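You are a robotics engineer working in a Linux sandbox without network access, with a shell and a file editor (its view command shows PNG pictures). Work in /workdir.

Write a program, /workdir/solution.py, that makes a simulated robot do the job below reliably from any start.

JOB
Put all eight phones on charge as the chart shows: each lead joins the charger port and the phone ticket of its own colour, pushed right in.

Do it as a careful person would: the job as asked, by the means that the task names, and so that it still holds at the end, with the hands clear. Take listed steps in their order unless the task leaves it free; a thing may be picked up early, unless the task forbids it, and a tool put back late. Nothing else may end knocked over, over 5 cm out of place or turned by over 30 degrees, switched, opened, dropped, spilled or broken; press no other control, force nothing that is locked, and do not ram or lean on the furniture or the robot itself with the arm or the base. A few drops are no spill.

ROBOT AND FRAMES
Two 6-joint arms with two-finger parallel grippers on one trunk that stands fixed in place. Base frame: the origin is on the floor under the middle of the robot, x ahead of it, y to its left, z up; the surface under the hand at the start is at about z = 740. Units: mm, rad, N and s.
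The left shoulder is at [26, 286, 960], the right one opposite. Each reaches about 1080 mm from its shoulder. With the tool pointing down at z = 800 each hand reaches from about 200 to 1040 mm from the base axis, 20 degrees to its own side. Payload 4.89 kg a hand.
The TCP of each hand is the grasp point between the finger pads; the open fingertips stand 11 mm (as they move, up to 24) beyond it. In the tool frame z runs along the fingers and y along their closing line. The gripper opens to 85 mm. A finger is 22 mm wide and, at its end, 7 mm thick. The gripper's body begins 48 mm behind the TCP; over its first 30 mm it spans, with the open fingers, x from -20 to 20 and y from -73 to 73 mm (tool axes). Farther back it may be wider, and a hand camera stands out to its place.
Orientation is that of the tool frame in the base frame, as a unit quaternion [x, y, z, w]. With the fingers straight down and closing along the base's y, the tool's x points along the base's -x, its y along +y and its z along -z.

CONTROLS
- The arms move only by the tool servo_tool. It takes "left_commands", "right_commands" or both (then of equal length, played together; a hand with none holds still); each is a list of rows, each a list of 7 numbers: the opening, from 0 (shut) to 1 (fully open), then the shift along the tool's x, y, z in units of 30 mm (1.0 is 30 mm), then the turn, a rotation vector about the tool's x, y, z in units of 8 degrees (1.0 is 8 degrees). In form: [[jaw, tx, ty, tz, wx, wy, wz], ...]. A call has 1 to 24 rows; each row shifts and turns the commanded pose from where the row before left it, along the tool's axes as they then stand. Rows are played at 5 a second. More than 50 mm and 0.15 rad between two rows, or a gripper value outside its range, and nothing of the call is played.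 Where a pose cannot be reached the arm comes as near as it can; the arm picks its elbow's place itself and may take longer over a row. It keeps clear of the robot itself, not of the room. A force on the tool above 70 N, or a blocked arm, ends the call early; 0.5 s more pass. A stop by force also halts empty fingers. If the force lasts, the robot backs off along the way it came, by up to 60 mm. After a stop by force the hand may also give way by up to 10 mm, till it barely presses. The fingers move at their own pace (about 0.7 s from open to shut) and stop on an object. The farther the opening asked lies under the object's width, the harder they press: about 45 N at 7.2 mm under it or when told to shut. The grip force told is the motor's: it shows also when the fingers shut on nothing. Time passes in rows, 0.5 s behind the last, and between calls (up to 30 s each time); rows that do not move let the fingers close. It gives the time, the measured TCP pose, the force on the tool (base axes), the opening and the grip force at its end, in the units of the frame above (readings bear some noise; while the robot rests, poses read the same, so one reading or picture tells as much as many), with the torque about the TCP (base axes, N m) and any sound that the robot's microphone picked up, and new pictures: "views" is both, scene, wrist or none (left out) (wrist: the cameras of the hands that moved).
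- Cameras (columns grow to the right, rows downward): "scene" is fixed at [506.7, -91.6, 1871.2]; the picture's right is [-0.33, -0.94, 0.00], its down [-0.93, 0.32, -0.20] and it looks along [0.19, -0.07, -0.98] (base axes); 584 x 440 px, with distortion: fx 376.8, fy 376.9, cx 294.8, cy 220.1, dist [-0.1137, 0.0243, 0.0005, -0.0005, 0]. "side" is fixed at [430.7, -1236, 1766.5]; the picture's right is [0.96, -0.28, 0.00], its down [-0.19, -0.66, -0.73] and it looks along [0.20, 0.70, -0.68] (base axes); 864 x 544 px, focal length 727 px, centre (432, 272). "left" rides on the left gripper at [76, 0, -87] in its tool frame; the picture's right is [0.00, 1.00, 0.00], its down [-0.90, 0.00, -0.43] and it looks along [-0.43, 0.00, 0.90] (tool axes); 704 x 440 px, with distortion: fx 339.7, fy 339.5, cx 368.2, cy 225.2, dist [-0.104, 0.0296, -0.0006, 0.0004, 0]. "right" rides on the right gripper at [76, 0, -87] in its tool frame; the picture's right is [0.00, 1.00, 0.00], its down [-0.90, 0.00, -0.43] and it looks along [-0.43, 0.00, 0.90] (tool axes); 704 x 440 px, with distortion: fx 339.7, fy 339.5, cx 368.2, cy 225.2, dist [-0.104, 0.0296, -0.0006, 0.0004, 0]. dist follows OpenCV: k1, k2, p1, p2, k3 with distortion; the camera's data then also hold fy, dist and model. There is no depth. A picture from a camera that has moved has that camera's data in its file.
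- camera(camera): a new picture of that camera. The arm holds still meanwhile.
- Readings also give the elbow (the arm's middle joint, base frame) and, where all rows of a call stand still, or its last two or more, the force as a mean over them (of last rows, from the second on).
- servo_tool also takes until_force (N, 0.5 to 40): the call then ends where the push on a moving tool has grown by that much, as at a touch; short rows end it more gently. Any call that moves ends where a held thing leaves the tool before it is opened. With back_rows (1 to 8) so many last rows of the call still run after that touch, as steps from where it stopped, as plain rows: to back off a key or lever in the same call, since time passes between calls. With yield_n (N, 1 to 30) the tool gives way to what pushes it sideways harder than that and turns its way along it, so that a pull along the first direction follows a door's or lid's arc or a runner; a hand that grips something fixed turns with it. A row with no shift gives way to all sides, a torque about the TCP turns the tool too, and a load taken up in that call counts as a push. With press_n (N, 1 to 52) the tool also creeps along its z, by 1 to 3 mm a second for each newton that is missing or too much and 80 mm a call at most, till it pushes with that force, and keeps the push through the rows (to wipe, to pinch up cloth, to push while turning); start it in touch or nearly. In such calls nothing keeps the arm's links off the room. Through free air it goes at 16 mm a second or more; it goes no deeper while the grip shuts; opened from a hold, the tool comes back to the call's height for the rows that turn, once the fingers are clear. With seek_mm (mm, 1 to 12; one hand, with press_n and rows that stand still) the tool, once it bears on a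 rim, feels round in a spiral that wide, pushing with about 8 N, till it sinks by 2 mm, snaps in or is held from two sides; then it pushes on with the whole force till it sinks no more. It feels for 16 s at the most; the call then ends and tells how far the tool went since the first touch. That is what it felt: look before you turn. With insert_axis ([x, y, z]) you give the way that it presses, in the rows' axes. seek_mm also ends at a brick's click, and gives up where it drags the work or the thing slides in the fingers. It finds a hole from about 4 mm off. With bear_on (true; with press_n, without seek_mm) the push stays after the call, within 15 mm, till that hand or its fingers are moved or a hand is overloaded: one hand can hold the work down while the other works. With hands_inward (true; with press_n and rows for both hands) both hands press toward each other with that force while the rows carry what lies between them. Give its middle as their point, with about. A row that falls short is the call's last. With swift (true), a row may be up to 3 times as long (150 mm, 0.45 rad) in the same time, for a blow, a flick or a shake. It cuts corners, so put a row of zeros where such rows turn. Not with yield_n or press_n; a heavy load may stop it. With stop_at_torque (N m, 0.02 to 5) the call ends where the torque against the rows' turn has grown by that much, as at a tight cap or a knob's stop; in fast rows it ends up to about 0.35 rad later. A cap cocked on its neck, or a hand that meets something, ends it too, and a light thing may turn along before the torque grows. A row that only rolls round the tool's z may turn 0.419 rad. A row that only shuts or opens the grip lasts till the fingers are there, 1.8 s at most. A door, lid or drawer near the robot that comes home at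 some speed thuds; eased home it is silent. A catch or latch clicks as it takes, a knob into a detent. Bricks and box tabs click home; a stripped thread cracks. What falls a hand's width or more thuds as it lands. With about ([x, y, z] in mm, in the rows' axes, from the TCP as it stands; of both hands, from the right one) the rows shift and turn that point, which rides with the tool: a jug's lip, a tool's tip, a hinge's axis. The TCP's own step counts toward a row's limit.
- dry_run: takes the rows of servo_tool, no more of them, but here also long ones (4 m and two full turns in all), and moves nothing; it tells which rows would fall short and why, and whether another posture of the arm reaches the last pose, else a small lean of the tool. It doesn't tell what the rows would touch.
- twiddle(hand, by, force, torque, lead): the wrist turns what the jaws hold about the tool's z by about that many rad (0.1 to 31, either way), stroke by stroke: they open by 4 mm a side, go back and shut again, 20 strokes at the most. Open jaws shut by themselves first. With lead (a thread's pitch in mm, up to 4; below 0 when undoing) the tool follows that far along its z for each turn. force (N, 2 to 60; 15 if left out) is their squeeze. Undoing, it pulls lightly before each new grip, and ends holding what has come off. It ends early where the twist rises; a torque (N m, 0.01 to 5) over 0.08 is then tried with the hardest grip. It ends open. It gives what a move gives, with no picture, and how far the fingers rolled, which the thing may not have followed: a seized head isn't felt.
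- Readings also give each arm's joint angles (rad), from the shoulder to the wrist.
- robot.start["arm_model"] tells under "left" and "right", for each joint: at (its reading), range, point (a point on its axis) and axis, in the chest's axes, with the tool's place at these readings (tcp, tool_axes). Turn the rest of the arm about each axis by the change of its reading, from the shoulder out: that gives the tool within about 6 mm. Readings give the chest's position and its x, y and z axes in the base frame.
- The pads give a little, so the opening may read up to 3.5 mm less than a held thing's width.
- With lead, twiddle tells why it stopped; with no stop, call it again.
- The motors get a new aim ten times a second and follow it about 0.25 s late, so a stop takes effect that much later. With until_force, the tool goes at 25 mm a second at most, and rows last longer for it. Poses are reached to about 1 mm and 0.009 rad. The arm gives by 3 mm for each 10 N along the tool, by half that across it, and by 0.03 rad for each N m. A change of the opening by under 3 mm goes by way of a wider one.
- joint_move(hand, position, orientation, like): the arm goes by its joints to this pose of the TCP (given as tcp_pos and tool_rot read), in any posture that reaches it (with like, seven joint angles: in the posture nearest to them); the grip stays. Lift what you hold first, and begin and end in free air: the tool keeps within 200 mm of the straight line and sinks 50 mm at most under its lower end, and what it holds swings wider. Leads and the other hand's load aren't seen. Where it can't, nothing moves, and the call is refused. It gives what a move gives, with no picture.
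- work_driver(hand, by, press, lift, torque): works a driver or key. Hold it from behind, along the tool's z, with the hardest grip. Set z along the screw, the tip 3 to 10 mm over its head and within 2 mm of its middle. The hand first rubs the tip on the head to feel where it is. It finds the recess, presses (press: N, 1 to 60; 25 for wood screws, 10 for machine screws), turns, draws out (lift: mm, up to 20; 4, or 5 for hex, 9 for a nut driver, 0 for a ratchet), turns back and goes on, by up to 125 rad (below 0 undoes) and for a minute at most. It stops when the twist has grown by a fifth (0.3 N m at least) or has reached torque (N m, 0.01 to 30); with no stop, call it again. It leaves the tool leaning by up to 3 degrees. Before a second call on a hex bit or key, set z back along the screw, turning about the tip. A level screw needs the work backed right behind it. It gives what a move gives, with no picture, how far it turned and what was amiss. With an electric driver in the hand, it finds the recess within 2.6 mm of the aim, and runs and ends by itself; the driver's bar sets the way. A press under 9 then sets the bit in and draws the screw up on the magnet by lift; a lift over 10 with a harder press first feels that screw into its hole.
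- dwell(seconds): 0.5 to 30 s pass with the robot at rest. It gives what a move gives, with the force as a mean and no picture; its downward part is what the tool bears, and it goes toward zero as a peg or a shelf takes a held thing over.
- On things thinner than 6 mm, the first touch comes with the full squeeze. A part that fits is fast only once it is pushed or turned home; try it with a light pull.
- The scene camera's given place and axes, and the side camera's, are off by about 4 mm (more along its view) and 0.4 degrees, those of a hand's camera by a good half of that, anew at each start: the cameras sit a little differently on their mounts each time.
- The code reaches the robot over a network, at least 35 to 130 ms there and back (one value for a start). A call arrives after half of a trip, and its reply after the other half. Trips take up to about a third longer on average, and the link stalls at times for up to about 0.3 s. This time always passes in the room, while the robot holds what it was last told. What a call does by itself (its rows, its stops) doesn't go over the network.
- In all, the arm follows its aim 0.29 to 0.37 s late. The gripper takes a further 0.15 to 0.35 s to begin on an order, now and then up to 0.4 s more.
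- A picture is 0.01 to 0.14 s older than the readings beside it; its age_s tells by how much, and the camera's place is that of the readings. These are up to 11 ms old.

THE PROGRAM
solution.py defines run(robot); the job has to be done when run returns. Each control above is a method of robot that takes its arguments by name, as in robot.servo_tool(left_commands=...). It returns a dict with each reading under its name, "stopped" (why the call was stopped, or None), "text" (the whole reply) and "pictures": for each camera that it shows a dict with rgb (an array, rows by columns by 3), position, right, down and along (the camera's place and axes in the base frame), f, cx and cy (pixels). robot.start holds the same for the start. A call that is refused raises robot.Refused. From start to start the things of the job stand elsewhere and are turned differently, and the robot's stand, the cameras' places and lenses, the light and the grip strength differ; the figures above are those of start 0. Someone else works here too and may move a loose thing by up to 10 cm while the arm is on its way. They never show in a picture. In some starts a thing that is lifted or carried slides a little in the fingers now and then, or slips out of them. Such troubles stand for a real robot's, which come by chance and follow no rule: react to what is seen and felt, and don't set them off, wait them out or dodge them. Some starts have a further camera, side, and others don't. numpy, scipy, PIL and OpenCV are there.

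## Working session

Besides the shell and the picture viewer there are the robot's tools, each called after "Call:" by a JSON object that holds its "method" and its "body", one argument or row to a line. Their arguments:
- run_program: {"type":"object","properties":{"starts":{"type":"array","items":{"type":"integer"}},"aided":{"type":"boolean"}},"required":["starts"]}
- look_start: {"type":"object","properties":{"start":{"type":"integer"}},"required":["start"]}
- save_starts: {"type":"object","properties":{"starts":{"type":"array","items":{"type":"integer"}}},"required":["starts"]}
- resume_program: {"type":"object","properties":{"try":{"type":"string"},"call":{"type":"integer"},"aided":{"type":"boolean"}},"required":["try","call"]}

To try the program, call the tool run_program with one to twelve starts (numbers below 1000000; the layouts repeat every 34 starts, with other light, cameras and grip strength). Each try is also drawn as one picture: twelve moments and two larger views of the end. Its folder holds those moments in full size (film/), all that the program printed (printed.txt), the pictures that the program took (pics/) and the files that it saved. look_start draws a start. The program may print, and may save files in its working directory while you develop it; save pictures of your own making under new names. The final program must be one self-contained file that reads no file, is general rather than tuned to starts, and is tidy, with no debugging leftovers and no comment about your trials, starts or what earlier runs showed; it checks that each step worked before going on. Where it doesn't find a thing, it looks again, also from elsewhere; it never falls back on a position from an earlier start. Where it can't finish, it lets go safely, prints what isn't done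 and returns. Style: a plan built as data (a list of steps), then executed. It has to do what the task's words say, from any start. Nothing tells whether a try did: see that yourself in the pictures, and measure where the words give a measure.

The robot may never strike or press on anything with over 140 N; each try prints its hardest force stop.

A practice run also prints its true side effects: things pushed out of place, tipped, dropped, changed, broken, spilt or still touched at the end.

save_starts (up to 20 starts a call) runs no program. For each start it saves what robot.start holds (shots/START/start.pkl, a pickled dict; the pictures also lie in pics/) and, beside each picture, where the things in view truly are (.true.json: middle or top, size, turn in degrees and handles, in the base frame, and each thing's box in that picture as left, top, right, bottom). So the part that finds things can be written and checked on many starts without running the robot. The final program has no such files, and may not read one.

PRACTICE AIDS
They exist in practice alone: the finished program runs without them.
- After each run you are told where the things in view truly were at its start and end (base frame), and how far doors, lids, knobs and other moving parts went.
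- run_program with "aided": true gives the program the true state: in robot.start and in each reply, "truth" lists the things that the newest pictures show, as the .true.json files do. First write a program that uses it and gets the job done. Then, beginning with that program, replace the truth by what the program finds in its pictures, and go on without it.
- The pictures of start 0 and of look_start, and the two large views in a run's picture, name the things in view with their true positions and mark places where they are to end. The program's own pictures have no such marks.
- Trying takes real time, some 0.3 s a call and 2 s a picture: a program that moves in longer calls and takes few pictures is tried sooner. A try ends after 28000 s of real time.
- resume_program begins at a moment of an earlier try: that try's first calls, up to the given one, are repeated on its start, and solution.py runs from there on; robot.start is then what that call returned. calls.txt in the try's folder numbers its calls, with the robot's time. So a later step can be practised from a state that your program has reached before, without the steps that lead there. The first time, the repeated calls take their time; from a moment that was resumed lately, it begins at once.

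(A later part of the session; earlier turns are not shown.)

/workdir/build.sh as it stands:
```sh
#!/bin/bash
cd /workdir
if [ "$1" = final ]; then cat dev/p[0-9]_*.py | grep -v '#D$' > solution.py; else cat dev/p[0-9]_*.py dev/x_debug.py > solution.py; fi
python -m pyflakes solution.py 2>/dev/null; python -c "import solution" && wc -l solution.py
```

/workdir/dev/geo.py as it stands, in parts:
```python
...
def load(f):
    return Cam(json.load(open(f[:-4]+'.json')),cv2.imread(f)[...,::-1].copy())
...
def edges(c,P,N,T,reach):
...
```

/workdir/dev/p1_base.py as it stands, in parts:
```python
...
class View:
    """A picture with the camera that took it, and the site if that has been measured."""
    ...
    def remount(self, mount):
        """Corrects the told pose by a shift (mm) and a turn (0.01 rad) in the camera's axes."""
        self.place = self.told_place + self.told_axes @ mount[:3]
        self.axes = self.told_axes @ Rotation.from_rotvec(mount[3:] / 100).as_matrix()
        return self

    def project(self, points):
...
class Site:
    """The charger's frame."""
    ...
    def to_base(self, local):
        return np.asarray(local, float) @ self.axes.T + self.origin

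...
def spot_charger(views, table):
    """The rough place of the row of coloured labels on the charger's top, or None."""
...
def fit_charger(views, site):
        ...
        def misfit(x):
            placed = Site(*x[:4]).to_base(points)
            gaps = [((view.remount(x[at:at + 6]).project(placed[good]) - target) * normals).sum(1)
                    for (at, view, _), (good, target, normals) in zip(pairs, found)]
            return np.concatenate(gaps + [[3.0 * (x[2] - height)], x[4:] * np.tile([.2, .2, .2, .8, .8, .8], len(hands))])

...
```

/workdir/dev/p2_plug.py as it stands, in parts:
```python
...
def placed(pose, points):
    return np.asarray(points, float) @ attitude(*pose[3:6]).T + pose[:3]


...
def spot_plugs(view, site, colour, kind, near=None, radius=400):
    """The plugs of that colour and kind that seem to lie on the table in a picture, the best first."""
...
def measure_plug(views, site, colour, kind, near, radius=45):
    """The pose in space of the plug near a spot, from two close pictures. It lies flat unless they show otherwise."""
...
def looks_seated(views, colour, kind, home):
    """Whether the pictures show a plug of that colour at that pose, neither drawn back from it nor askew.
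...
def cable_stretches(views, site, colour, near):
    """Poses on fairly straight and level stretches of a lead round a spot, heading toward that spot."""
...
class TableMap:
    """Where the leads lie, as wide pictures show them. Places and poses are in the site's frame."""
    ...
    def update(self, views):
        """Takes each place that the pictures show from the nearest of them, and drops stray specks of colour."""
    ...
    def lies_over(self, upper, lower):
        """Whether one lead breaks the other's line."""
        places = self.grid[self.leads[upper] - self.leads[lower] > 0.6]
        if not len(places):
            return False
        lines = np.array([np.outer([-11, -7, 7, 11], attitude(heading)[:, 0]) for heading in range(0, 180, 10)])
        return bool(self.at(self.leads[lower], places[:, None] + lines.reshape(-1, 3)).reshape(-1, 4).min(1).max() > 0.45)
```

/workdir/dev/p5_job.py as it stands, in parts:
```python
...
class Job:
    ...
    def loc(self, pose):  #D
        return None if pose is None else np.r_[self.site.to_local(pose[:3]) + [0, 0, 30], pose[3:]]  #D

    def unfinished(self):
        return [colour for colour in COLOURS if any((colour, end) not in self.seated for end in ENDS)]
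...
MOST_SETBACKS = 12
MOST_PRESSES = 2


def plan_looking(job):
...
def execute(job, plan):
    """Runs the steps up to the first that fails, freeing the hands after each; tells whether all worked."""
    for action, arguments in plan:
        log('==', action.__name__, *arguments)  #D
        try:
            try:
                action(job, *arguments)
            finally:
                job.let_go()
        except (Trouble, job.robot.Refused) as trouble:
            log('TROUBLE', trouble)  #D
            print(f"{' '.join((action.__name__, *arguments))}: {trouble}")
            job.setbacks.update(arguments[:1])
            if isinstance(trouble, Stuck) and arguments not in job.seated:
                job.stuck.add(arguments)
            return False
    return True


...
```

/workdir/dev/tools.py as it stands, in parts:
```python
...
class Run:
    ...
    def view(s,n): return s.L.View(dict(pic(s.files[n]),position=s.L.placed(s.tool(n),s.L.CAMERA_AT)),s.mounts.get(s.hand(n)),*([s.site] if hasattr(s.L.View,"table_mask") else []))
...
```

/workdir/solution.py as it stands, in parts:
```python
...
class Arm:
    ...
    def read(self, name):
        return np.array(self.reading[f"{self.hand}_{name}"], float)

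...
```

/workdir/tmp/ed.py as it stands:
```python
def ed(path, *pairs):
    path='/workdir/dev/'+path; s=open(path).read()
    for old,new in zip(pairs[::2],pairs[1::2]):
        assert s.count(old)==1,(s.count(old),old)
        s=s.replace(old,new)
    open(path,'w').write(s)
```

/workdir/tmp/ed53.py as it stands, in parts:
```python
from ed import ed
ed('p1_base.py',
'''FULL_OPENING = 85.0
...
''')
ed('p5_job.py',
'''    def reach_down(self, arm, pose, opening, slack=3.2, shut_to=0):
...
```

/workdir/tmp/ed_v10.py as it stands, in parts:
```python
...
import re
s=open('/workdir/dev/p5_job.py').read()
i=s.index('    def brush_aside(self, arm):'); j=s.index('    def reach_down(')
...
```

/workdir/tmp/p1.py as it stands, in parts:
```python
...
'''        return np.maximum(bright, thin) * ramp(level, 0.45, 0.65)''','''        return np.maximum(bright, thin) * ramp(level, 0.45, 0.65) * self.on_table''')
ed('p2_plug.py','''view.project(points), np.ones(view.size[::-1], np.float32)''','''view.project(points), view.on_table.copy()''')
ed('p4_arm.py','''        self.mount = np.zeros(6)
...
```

```bash
cd /workdir && sed -n 372,795p solution.py
```

```text
# ---------------------------------------------------------------- the plugs
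# A plug's pose is (x, y, z, heading, lean, roll) of the middle of its body's front face.

EDGE_DOUBT = 0.1    # a plug on its edge has to score this much better, for it looks much like a cable


def ring(x, width, thick, corner):
    """Points round a rounded rectangle across a plug's axis."""
    turn = np.radians((np.arange(4)[:, None] * 90 + np.arange(0, 91, 30)).ravel())
    quarter = np.repeat([[1, 1], [-1, 1], [-1, -1], [1, -1]], 4, 0)
    points = quarter * [width / 2 - corner, thick / 2 - corner] + corner * np.c_[np.cos(turn), np.sin(turn)]
    return np.c_[np.full(len(points), x), points]


def solids(kind):
    """Corner points of a plug's body and of its sleeve."""
    shape = SHAPES[kind]
    length, wide, narrow = SLEEVE
    body = [ring(x, shape.width, shape.thick, shape.corner) for x in (-0.2, 0.2 - shape.length)]
    sleeve = [ring(-shape.length - back, 2 * radius, 2 * radius, radius) for back, radius in ((0, wide), (length, narrow))]
    return np.vstack(body), np.vstack(sleeve)


def placed(pose, points):
    return np.asarray(points, float) @ attitude(*pose[3:6]).T + pose[:3]


def outline(view, kind, pose, spacing=1.2):
    """Points (in the plug's axes) on the plug's outline in a picture, and its normals there."""
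    hulls = []
    for corners in solids(kind):
        pixels = view.project(placed(pose, corners)).astype(np.float32)
        order = cv2.convexHull(pixels, returnPoints=False).ravel()
        hulls.append((corners[order], pixels[order]))
    points, normals = [], []
    for index, (corners, pixels) in enumerate(hulls):
        ahead = np.roll(np.arange(len(corners)), -1)
        run = np.r_[0, np.cumsum(np.linalg.norm(pixels[ahead] - pixels, axis=1))]
        apart = spacing * view.focal[0] / np.linalg.norm(pose[:3] - view.place)
        at = np.arange(0, run[-1], max(apart, run[-1] / 200))
        edge = np.searchsorted(run, at, "right") - 1
        part = ((at - run[edge]) / np.maximum(np.diff(run)[edge], 1e-6))[:, None]
        on = corners[edge] * (1 - part) + corners[ahead][edge] * part
        seen = pixels[edge] * (1 - part) + pixels[ahead][edge] * part
        normal = unit(pixels[ahead] - pixels)[edge][:, ::-1] * [1, -1]
        normal *= np.sign(((seen - pixels.mean(0)) * normal).sum(1))[:, None]
        free = np.array([cv2.pointPolygonTest(hulls[1 - index][1], (float(u), float(v)), True) < -0.6 * apart
                         for u, v in seen], bool)
        free &= on[:, 0] > 0.3 - SHAPES[kind].length - SLEEVE[0]
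        points.append(on[free])
        normals.append(normal[free])
    return np.vstack(points), np.vstack(normals)


def edge_strength(fall):
    return np.clip((fall - 0.008) / 0.03, 0.0, 1.0)


def fit_plug(views, colour, kind, start, spread, reaches=(4.0, 2.5, 1.5), table=None, front=0.0):
    """Fits a plug's pose to its outline in the pictures; gives the pose and the share of the outline that agrees.

    spread tells how far the pose may be from start, along the plug's own axes. So many mm of its front are left out.
    """
    pose = start = np.array(start, float)
    axes, body = attitude(*start[3:]), solids(kind)[0]
    for reach in reaches:
        found, count = [], 0
        for view in views:
            points, normals = outline(view, kind, pose)
            points, normals = (part[points[:, 0] < -front] for part in (points, normals))
            pixels = view.project(placed(pose, points))
            offset, fall = falling_edges(view.signal(colour), pixels, normals, reach)
            weight = edge_strength(fall) * (np.abs(offset) < reach) * view.inside(pixels)
            found.append((view, points, pixels + offset[:, None] * normals, normals, weight))
            count += view.inside(pixels).sum()

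        def gaps(x):
            return [((view.project(placed(x, points)) - target) * normals).sum(1) for view, points, target, normals, _ in found]

        def misfit(x):
            scale = max(0.5, reach / 3)
            soft = [0.8 * weight * np.sign(gap) * scale * np.sqrt(np.log1p((gap / scale) ** 2))
                    for gap, (*_, weight) in zip(gaps(x), found)]
            prior = np.r_[(x[:3] - start[:3]) @ axes, x[3:] - start[3:]] / spread
            resting = []
            if table is not None:
                lift = placed(x, body)[:, 2].min() - table
                resting = [4 * lift if lift < 0 else np.sqrt(2 * np.log1p((lift / 0.4) ** 2))]
            return np.concatenate(soft + [prior, resting])

        pose = least_squares(misfit, pose, x_scale=[1, 1, 1, 3, 3, 6], diff_step=None, max_nfev=12).x
    agree = sum((weight * (np.abs(gap) < 1.0)).sum() for gap, (*_, weight) in zip(gaps(pose), found))
    return pose, agree / max(count, 20)


def resting_rolls(kind):
    """A plug lies flat or, unless it is round, stands on its edge."""
    return (0,) if kind == "round" else (0, 90)


def silhouette_kernel(kind, heading, roll, slope, size):
    """A lying plug as it shows on a map of 1 mm cells, and the length of its outline."""
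    shape, fine = SHAPES[kind], 4
    kernel = np.zeros((size * fine, size * fine), np.uint8)
    back = -shape.length - SLEEVE[0]
    cable = np.vstack([ring(x, 2 * CABLE_RADIUS, 2 * CABLE_RADIUS, CABLE_RADIUS) for x in (back, back - 4)])
    for corners in (*solids(kind), cable):
        points = (corners + [shape.length / 2, 0, 0]) @ attitude(heading, 0, roll).T
        cells = (points[:, :2] + points[:, 2:] * slope + size / 2) * fine - 0.5
        cv2.fillConvexPoly(kernel, cv2.convexHull(np.round(cells[:, ::-1]).astype(np.int32)), 255)
    length = cv2.arcLength(cv2.findContours(kernel, cv2.RETR_EXTERNAL, cv2.CHAIN_APPROX_TC89_L1)[0][0], True) / fine
    return cv2.resize(kernel.astype(np.float32) / 255, (size, size), interpolation=cv2.INTER_AREA), length


def best_lie(view, colour, kind, spot):
    """The pose of a lying plug near the spot whose outline best follows the picture's edges, and its score."""
    size, slack = 61, 11
    half = size // 2 + slack
    grid = level_grid((spot[0] - half, spot[0] + half + 0.5), (spot[1] - half, spot[1] + half + 0.5), spot[2], 1.0)
    signal = cv2.GaussianBlur(sample(view.signal(colour), view.project(grid)), (0, 0), 0.7)
    down, across = np.gradient(signal)
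    steep = np.hypot(down, across) + 1e-6
    edge = edge_strength(steep * 0.7) / steep
    outflow = -(np.gradient(down * edge, axis=0) + np.gradient(across * edge, axis=1)).astype(np.float32)
    slope = (spot[:2] - view.place[:2]) / (view.place[2] - spot[2])
    best = (-1.0, None)
    for heading, roll in product(range(-180, 180, 9), resting_rolls(kind)):
        kernel, length = silhouette_kernel(kind, heading, roll, slope, size)
        _, score, _, (column, row) = cv2.minMaxLoc(cv2.matchTemplate(outflow, kernel, cv2.TM_CCORR) / length)
        score -= EDGE_DOUBT * bool(roll)
        if score > best[0]:
            middle = spot + [row - slack, column - slack, 0]
            best = (score, np.r_[middle + attitude(heading)[:, 0] * SHAPES[kind].length / 2, heading, 0.0, 0.0])
    return best[1], best[0]


def body_colours(view, kind, pose):
    """The mean likeness of the plug's body to each colour."""
    shape = SHAPES[kind]
    x, y = np.meshgrid(np.linspace(1 - shape.length, -1, 12), np.linspace(0.7 - shape.width / 2, shape.width / 2 - 0.7, 9))
    pixels = view.project(placed(pose, np.stack([x, y, np.zeros_like(x)], -1)))
    return {colour: float(sample(view.likeness(colour), pixels).mean()) for colour in COLOURS}


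def shows_colour(view, colour, kind, pose):
    shares = body_colours(view, kind, pose)
    if colour == "white":
        return shares.pop("white") > 0.4 and sum(shares.values()) < 0.22 and shares["pink"] < 0.1
    return shares[colour] > (0.2 if colour == "pink" else 0.6)


Sighting = namedtuple("Sighting", "pose score")


def middle_of(pose, kind):
    return placed(pose, [-SHAPES[kind].length / 2, 0, 0])


def resting_poses(site, kind, pose):
    """The ways in which a plug may rest at that place and heading."""
    shape = SHAPES[kind]
    return [np.r_[pose[:2], site.table + (shape.width if roll else shape.thick) / 2, pose[3], 0, roll] for roll in resting_rolls(kind)]


def on_edge(pose):
    return abs(wrap(2 * pose[5])) > 100


def tilt_of(pose):
    """How far a plug is rolled from lying flat, or from standing on its edge."""
    return wrap(2 * pose[5] - 180 * on_edge(pose)) / 2


def upright_sides(kind, pose):
    """How far apart those sides of a plug are that stand upright."""
    return SHAPES[kind].thick if on_edge(pose) else SHAPES[kind].width


def open_table(view, site, grid):
    """Which points just over the table a picture shows well."""
    local = site.to_local(grid)
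    shown = view.inside(view.project(grid), 6) & (local[..., 0] > TABLE_FRONT - 45) & (local[..., 0] < 220)
    shown &= np.linalg.norm(grid - view.place, axis=-1) < min(560, 1.7 * (view.place[2] - site.table))
    shown &= (local[..., 0] < PHONE_FACE - 20) | (np.abs(local[..., 1]) > RACK_BOX[1, 1] + 25)
    return shown & ~site.hides(view.place, grid)


def spot_plugs(view, site, colour, kind, near=None, radius=400):
    """The plugs of that colour and kind that seem to lie on the table in a picture, the best first."""
    centre = view.place if near is None else near
    grid = level_grid(centre[0] + np.array([-radius, radius]), centre[1] + np.array([-radius, radius]), site.table + 4, 2.0)
    pixels = view.project(grid)
    bulk = cv2.GaussianBlur(sample(view.likeness(colour), pixels) * open_table(view, site, grid), (0, 0), 2.0)
    if colour == "white":
        level = sample(view.tones()[3], pixels)
        bulk *= level / (cv2.blur(level, (25, 25)) + 0.2) * (pixels[..., 1] < FINGER_ROW)
    lies = []
    for _ in range(12 if colour == "white" else 6):
        _, height, _, (column, row) = cv2.minMaxLoc(bulk)
        if height < 0.35:
            break
        cv2.circle(bulk, (column, row), 8, 0.0, -1)
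        lies.append(Sighting(*best_lie(view, colour, kind, grid[row, column])))
    found = []
    for pose, score in sorted(lies, key=lambda lie: -lie.score)[:4]:
        new = all(np.linalg.norm(pose[:2] - other.pose[:2]) > 10 for other in found)
        if score > 0.35 and new and open_table(view, site, middle_of(pose, kind)):
            fits = []
            for start in resting_poses(site, kind, pose):
                if not fits or fits[0].score < 0.7:
                    fits.append(Sighting(*fit_plug([view], colour, kind, start, (4, 4, 0.5, 8, 3, 5), (2.5, 1.5))))
            pose, agree = max(fits, key=lambda fit: fit.score - EDGE_DOUBT * on_edge(fit.pose))
            if shows_colour(view, colour, kind, pose):
                found.append(Sighting(pose, (score + agree) / 2))
    return sorted(found, key=lambda sighting: -sighting.score)


def raised_to_match(view, other, colour, kind, pose):
    """The pose, slid along the line of sight of one picture to where it fits the other best."""
    sight = view.place - middle_of(pose, kind)
    shifts = np.arange(0, 90, 1.0)[:, None] * sight / sight[2]
    points, normals = outline(other, kind, pose)
    pixels = other.project(placed(pose, points) + shifts[:, None])
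    fall = sample(other.signal(colour), pixels - 2 * normals) - sample(other.signal(colour), pixels + 2 * normals)
    score = np.clip(fall / 0.15, -0.5, 1.0).mean(1) - 0.001 * shifts[:, 2]
    return pose + np.r_[shifts[score.argmax()], 0, 0, 0]


def measure_plug(views, site, colour, kind, near, radius=45):
    """The pose in space of the plug near a spot, from two close pictures. It lies flat unless they show otherwise."""
    best = Sighting(None, 0.0)
    for view, other in (views, views[::-1]):
        for sighting in spot_plugs(view, site, colour, kind, near, radius)[:2]:
            starts = resting_poses(site, kind, sighting.pose)
            fits = [Sighting(*fit_plug(views, colour, kind, starts[0], (5, 5, 0.02, 10, 0.05, 0.05)))]
            for start in starts if fits[0].score < 0.85 else ():
                start = raised_to_match(view, other, colour, kind, start)
                pose, agree = fit_plug(views, colour, kind, start, (5, 5, 6, 10, 12, 20), (5.0, 3.5, 2.5, 1.5), site.table)
                fits.append(Sighting(pose * [1, 1, 1, 1, 1, kind != "round"], agree - 0.12))
            for fit in fits:
                if fit.score > best.score and any(shows_colour(each, colour, kind, fit.pose) for each in views):
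                    best = fit
            if best.score > 0.7:
                return best
    return best


def looks_seated(views, colour, kind, home):
    """Whether the pictures show a plug of that colour at that pose, neither drawn back from it nor askew.

    The plug's front doesn't count, for it blends with its own mirror image round the socket.
    """
    middle = middle_of(home, kind)
    views = sorted(views, key=lambda view: np.linalg.norm(view.place - middle))[:2]
    starts = [np.r_[placed(home, [-back, 0, 0]), home[3:]] for back in (0, 3.5, 7)]
    fits = [Sighting(*fit_plug(views, colour, kind, start, (4, 1, 0.3, 4, 0.5, 0.5), front=4.0)) for start in starts]
    pose, agree = max(fits, key=lambda fit: fit.score + 0.05 * (fit is fits[0]))
    back = (middle - middle_of(pose, kind)) @ attitude(home[3])[:, 0]
    share = max(body_colours(view, kind, pose)[colour] for view in views)
    true = back < (1.3 if kind == "usb" else 0.9) and abs(pose[3] - home[3]) < 3
    return share > 0.2 and agree > 0.2 and (true or agree < 0.4)


# ---------------------------------------------------------------- the cables

def leads_through(views, points, colours=COLOURS, spared=None):
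    """How surely a lead of those colours runs through each point: it has to show there in every picture.

    spared is the kind and pose of a plug that doesn't count.
    """
    seen = []
    for view in views:
        pixels, counts = view.project(points), view.on_table.copy()
        for corners in solids(spared[0]) if spared else ():
            hull = cv2.convexHull(np.round(view.project(placed(spared[1], corners))).astype(np.int32))
            cv2.polylines(cv2.fillConvexPoly(counts, hull, 0.0), [hull], True, 0.0, 5)
        seen.append([sample(view.likeness(colour) * counts, pixels) for colour in colours])
    return np.min(seen, 0).max(0)


def crowding(views, grid, spared=None):
    """How much lies at each point of a level grid, with the leads that hang over it counting less."""
    heights, weights = (0, 10, 19, 28, 37, 46, 55), (1.0, 0.4, 0.3, 0.3, 0.2, 0.2, 0.2)
    return sum(weight * leads_through(views, grid + height * UP, spared=spared) for height, weight in zip(heights, weights))


def cable_stretches(views, site, colour, near):
    """Poses on fairly straight and level stretches of a lead round a spot, heading toward that spot."""
    found = []
    for height in np.arange(2.0, 75.0, 3.0):
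        grid = level_grid(near[0] + np.array([-170, 130]), near[1] + np.array([-170, 170]), site.table + height, 1.5)
        points = grid[leads_through(views, grid, [colour]) > 0.5]
        found.append(points[~np.any([site.hides(view.place, points) for view in views], 0)])
    points = np.vstack(found)
    stretches = []
    for point in points[np.unique(np.round(points / 7), axis=0, return_index=True)[1]]:
        around = points[np.linalg.norm(points - point, axis=1) < 13]
        if len(around) < 20:
            continue
        middle = around.mean(0)
        spread, axes = np.linalg.eigh(np.cov(around.T * [[1], [1], [0.5]]))
        along = axes[:, 2] * np.sign(axes[:2, 2] @ (near - middle)[:2] + 1e-9)
        if spread[2] > 30 and spread[1] < 6 and abs(along[2]) < 0.3:
            stretches.append(np.r_[middle, np.degrees(np.arctan2(along[1], along[0])), 0, 0])
    return stretches


class TableMap:
    """Where the leads lie, as wide pictures show them. Places and poses are in the site's frame."""

    CELL = 2.0

    def __init__(self, site):
        self.site = site
        self.grid = level_grid((TABLE_FRONT + 5, 90.0), (-TABLE_SIDE, TABLE_SIDE), 3 - PORT_HEIGHT, self.CELL)
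        self.leads = {colour: np.zeros(self.grid.shape[:2], np.float32) for colour in COLOURS}

    def update(self, views):
        """Takes each place that the pictures show from the nearest of them, and drops stray specks of colour."""
        points, nearest = self.site.to_base(self.grid), np.full(self.grid.shape[:2], 1.6)
        for view in views:
            pixels = view.project(points)
            slant = np.linalg.norm(points - view.place, axis=-1) / (view.place[2] - self.site.table)
            shown = open_table(view, self.site, points) & (pixels[..., 1] < FINGER_ROW) & (slant < nearest)
            nearest[shown] = slant[shown]
            for colour, lead in self.leads.items():
                lead[shown] = sample(view.likeness(colour), pixels)[shown]
        for lead in self.leads.values():
            labels = cv2.connectedComponents(cv2.dilate((lead > 0.4).astype(np.uint8), disc(7)))[1]
            areas = np.bincount(labels.ravel(), (lead > 0.4).ravel())
            lead *= (areas > max(0.25 * areas.max(), 30))[labels]

    def course(self, colour):
        """The places that a lead runs through."""
        return self.grid[self.leads[colour] > 0.4]

    def at(self, image, places):
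        """The values of a map at an array of places."""
        return sample(image, (places[..., 1::-1] - self.grid[0, 0, 1::-1]) / self.CELL)

    def clutter(self, colours):
        """A map of how near those leads are: about 1 on a cable, and 0.1 at 40 mm from it."""
        leads = sum((self.leads[colour] for colour in colours), np.zeros(self.grid.shape[:2], np.float32))
        return 12 * cv2.GaussianBlur(leads, (0, 0), 18 / self.CELL)

    def area(self, colour, pose, x_range, y_range):
        """How many square mm of a lead lie within a rectangle at a pose."""
        return self.at(self.leads[colour], placed(pose, level_grid(x_range, y_range, 0.0, self.CELL))).sum() * self.CELL ** 2

    def bend_side(self, colour, plug):
        """1 if the lead comes back on the left of its plug, and -1 if on the right."""
        left, right = (self.area(colour, plug, (-80, 20), y_range) for y_range in ((12, 70), (-70, -12)))
        return 1.0 if left > right else -1.0

    def lies_over(self, upper, lower):
        """Whether one lead breaks the other's line."""
        places = self.grid[self.leads[upper] - self.leads[lower] > 0.6]
        if not len(places):
            return False
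        lines = np.array([np.outer([-11, -7, 7, 11], attitude(heading)[:, 0]) for heading in range(0, 180, 10)])
        return bool(self.at(self.leads[lower], places[:, None] + lines.reshape(-1, 3)).reshape(-1, 4).min(1).max() > 0.45)


# ---------------------------------------------------------------- the phones

Socket = namedtuple("Socket", "place kind")     # place is the middle of its mouth, in the site's frame


def rim_contrast(views, site, kind, places):
    """How much a bright rim stands out round a dark hole at each of the places."""
    if kind == "round":
        turn = np.arange(12) * np.pi / 6
        edges = np.c_[np.cos(turn), np.sin(turn), np.cos(turn), np.sin(turn)] * [*np.divide(SOCKET_SIZE[kind], 2), 1, 1]
    else:
        edges = rectangle_edges(*SOCKET_SIZE[kind], 0.8, 1.0)
    rim, hole = (np.insert(edges[:, :2] + out * edges[:, 2:], 0, 0.0, 1) for out in (0.4, -0.6))
    total = 0
    for view in views:
        light = np.sqrt(view.rgb.mean(2))
        bright, dark = (sample(light, view.project(site.to_base(places[:, None] + part))) for part in (rim, hole))
        total = total + np.clip(bright - dark, -3, 3).mean(1)
    return total / len(views)


def fit_socket(views, site, socket, reach):
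    """The socket as the pictures show it within reach of where it was thought to be, and how clearly."""
    mouth = site.to_base(socket.place)
    views = [view for view in views if view.inside(view.project(mouth), 15)
             and np.linalg.norm(mouth - view.place) < 330 and (mouth - view.place) @ site.axes[:, 0] > 60]
    if not views:
        return socket, 0.0
    place = socket.place
    for span, step in ((np.array(reach, float), 0.5), (np.minimum(reach, 0.4), 0.2)):
        steps = [np.arange(-side, side + 0.01, step) for side in span]
        places = place + np.stack(np.meshgrid(*steps), -1).reshape(-1, 3)
        contrast = rim_contrast(views, site, socket.kind, places)
        place = places[contrast.argmax()]
    return Socket(place, socket.kind), contrast.max()


def find_phone(views, site, colour, others):
    """The socket of the phone with a ticket of that colour; others are the sockets of the phones already found."""
    y_range = (-420.0, 420.0)
    ys = np.arange(*y_range, 1.0)
    free = np.all([np.abs(ys - socket.place[1]) > 50 for socket in others], 0)
    ticket = np.r_[np.full(6, -0.5 / 12), np.full(TICKET_WIDTH, 1 / TICKET_WIDTH), np.full(6, -0.5 / 12)]
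    options = []
    for kind, (x_range, z) in TICKETS.items():
        strip = site.to_base(level_grid(x_range, y_range, z, 1.0))
        shown = np.max([np.convolve(sample(view.likeness(colour), view.project(strip)).mean(0), ticket, "same")
                        for view in views], 0) * free
        rough = Socket(np.array([PHONE_FACE, ys[shown.argmax()], SOCKET_HEIGHT[kind]]), kind)
        if shown.max() > 0.25:
            socket, contrast = fit_socket(views, site, rough, (3, 14, 0))
            options.append((shown.max() * contrast, socket))
    quality, socket = max(options, key=lambda option: option[0], default=(0, None))
    if quality < 0.35:
        raise Trouble(f"the {colour} phone wasn't found")
    return socket


# ---------------------------------------------------------------- the arms
```

```bash
cd /workdir && cat > tmp/ed_v11.py <<'E'
from ed import ed
ed('p5_job.py','''MOST_PRESSES = 2
''','''MOST_PRESSES = 2
UNREADABLE = (ValueError, cv2.error)    # what a picture raises that nothing can be fitted to
''',
'except (Trouble, job.robot.Refused) as trouble:','except (Trouble, job.robot.Refused, *UNREADABLE) as trouble:')
ed('p2_plug.py',' diff_step=None,','')
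ed('p1_base.py','''            placed = Site(*x[:4]).to_base(points)
            gaps = [((view.remount(x[at:at + 6]).project(placed[good])''','''            edges = Site(*x[:4]).to_base(points)
            gaps = [((view.remount(x[at:at + 6]).project(edges[good])''')
E
cd tmp && python ed_v11.py && cd .. && ./build.sh final && python - <<'E'
import ast,re,collections,builtins
src=open('solution.py').read(); t=ast.parse(src)
words=collections.Counter(re.findall(r'[A-Za-z_]\w*',src))
for n in ast.walk(t):
    if isinstance(n,(ast.FunctionDef,ast.ClassDef)) and words[n.name]<2 and n.name not in('run','__init__'): print('unused def',n.name)
for n in t.body:
    if isinstance(n,ast.Assign):
        for x in n.targets:
            if isinstance(x,ast.Name) and words[x.id]<2: print('unused const',x.id)
glob={n.name for n in t.body if isinstance(n,(ast.FunctionDef,ast.ClassDef))}|{x.id for n in t.body if isinstance(n,ast.Assign) for x in ast.walk(n) if isinstance(x,ast.Name)}|{(a.asname or a.name) for n in t.body if isinstance(n,(ast.Import,ast.ImportFrom)) for a in n.names}|set(dir(builtins))
tops=[f for n in t.body for f in ([n] if isinstance(n,ast.FunctionDef) else n.body if isinstance(n,ast.ClassDef) else []) if isinstance(f,ast.FunctionDef)]
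for f in tops:
    st={x.id for x in ast.walk(f) if isinstance(x,ast.Name) and isinstance(x.ctx,ast.Store)}|{a.arg for a in ast.walk(f) if isinstance(a,ast.arg)}|{h.name for h in ast.walk(f) if isinstance(h,(ast.ExceptHandler,ast.FunctionDef)) and h.name and h is not f}
    ld={x.id for x in ast.walk(f) if isinstance(x,ast.Name) and isinstance(x.ctx,ast.Load)}
    if st-ld-{'_','self'}: print('unused local',f.name,st-ld-{'_','self'})
    if ld-st-glob: print('UNDEFINED',f.name,ld-st-glob)
attrs={x.attr for x in ast.walk(t) if isinstance(x,ast.Attribute) and isinstance(x.value,ast.Name) and x.value.id=='self'}
defined={x.attr for x in ast.walk(t) if isinstance(x,ast.Attribute) and isinstance(x.ctx,ast.Store)}|{f.name for f in tops}|{'CELL'}
print('undefined attrs',attrs-defined)
print('longest line',max(map(len,src.splitlines())))
print([l for l in src.splitlines() if re.search(r'#D|\blog\(.*\'|open\(|pickle|truth|start \d|trial',l)])
print(re.findall(r'\n\n\n+    (?:def|@).*',src))
E
python - <<'E'
import sys; sys.path.insert(0,'/workdir')
import solution as S, numpy as np, pickle, glob
st=pickle.load(open(sorted(glob.glob('/workdir/shots/*/start.pkl'))[0],'rb'))
site=S.Site(725,-130,770,0)
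p=dict(st['pictures']['left'])
for name,rgb in (('grey',np.full_like(p['rgb'],150)),('black',np.zeros_like(p['rgb'])+1),('white',np.full_like(p['rgb'],255))):
    v=S.View(dict(p,rgb=rgb),None,site)
    near=np.array([550.,100,744])
    m=S.TableMap(site); m.update([v])
    print(name,S.cable_stretches([v,v],site,'red',near),S.spot_plugs(v,site,'white','usb'),S.measure_plug([v,v],site,'red','usb',near),
      S.looks_seated([v,v],'red','usb',np.r_[site.to_base([0,157.5,0]),0,0,0]),m.lies_over('red','blue'),S.spot_charger([v],740))
E
```

```text
1790 solution.py
undefined attrs set()
longest line 135
[]
['\n\n\n    def unfinished(self):']
grey [] [] Sighting(pose=None, score=0.0) False False None
black [] [] Sighting(pose=None, score=0.0) False False None
white [] [] Sighting(pose=None, score=0.0) False False None
```

```bash
cd /workdir && python - <<'E'
s=open('dev/p5_job.py').read()
s=s.replace("pose[3:]]  #D\n\n    def unfinished","pose[3:]]  #D\n    #D\n    def unfinished")
open('dev/p5_job.py','w').write(s)
E
./build.sh final && python -c "
import re;s=open('solution.py').read();print(re.findall(r'\n\n\n+    (?:def|@).*',s), 'Spy' in s)" && cp -r dev old/dev_v11 && md5sum solution.py && tail -62 solution.py && rm -rf runs/030*/pics; df -h . | tail -1
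```

```text
1789 solution.py
[] False
d448a8bb64ce9077c0e23ecf5fa98c37  solution.py
MOST_ROUNDS = 50
MOST_SETBACKS = 12
MOST_PRESSES = 2
UNREADABLE = (ValueError, cv2.error)    # what a picture raises that nothing can be fitted to


def plan_looking(job):
    """The steps that bring the knowledge of the table up to date."""
    if not job.sockets:
        return [Step(Job.locate_charger), Step(Job.measure_sockets), Step(Job.survey_leads)]
    plan = [Step(Job.measure_phone, (colour,)) for colour, end in sorted(job.missed) if end == "phone"]
    if job.heard("pop") or job.doubtful or not job.unfinished():
        plan.append(Step(Job.inspect_plugs))
    return plan + [Step(Job.survey_leads)] * bool(job.loose())


def plan_work(job):
    """The steps that remain, up to the first that lays a loose lead elsewhere. Begun leads come first."""
    hopeful = [colour for colour in COLOURS if job.setbacks[colour] < MOST_SETBACKS]
    plan = [Step(Job.press_home, plug) for plug in sorted(job.doubtful | job.silent) if job.presses[plug] < MOST_PRESSES]
    begun = tuple((colour, False) for colour in job.unfinished() if colour in hopeful and colour not in job.loose())
    for index, (colour, aside) in enumerate(begun + job.order([colour for colour in job.loose() if colour in hopeful])):
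        if index == 0 and colour in job.loose() and (colour, "charger") in job.stuck:
            return plan + [Step(Job.free_lead, (colour,))]
        if aside:
            return plan + [Step(Job.set_aside, (colour, "charger"))]
        if (colour, "charger") in job.seated and (colour, "phone") in job.stuck:
            plan.append(Step(Job.land_again, (colour,)))
        plan += [Step(Job.plug_in, (colour, end)) for end in ENDS if (colour, end) not in job.seated]
    return plan


def execute(job, plan):
    """Runs the steps up to the first that fails, freeing the hands after each; tells whether all worked."""
    for action, arguments in plan:
        try:
            try:
                action(job, *arguments)
            finally:
                job.let_go()
        except (Trouble, job.robot.Refused, *UNREADABLE) as trouble:
            print(f"{' '.join((action.__name__, *arguments))}: {trouble}")
            job.setbacks.update(arguments[:1])
            if isinstance(trouble, Stuck) and arguments not in job.seated:
                job.stuck.add(arguments)
            return False
    return True


def run(robot):
    job = Job(robot)
    for _ in range(MOST_ROUNDS):
        if execute(job, plan_looking(job)):
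            plan = plan_work(job)
            if not plan:
                break
            execute(job, plan)
    execute(job, [Step(Job.park)])
    undone = {"Not plugged in": set(product(COLOURS, ENDS)) - job.seated, "Not surely right in": job.doubtful | job.silent}
    lines = [f"{what}: " + ", ".join(f"{colour} at the {end}" for colour, end in sorted(plugs))
             for what, plugs in undone.items() if plugs]
    print("\n".join(lines) or "All eight phones are on charge.")
/dev/vda        252G  2.7G   79G   4% /
```

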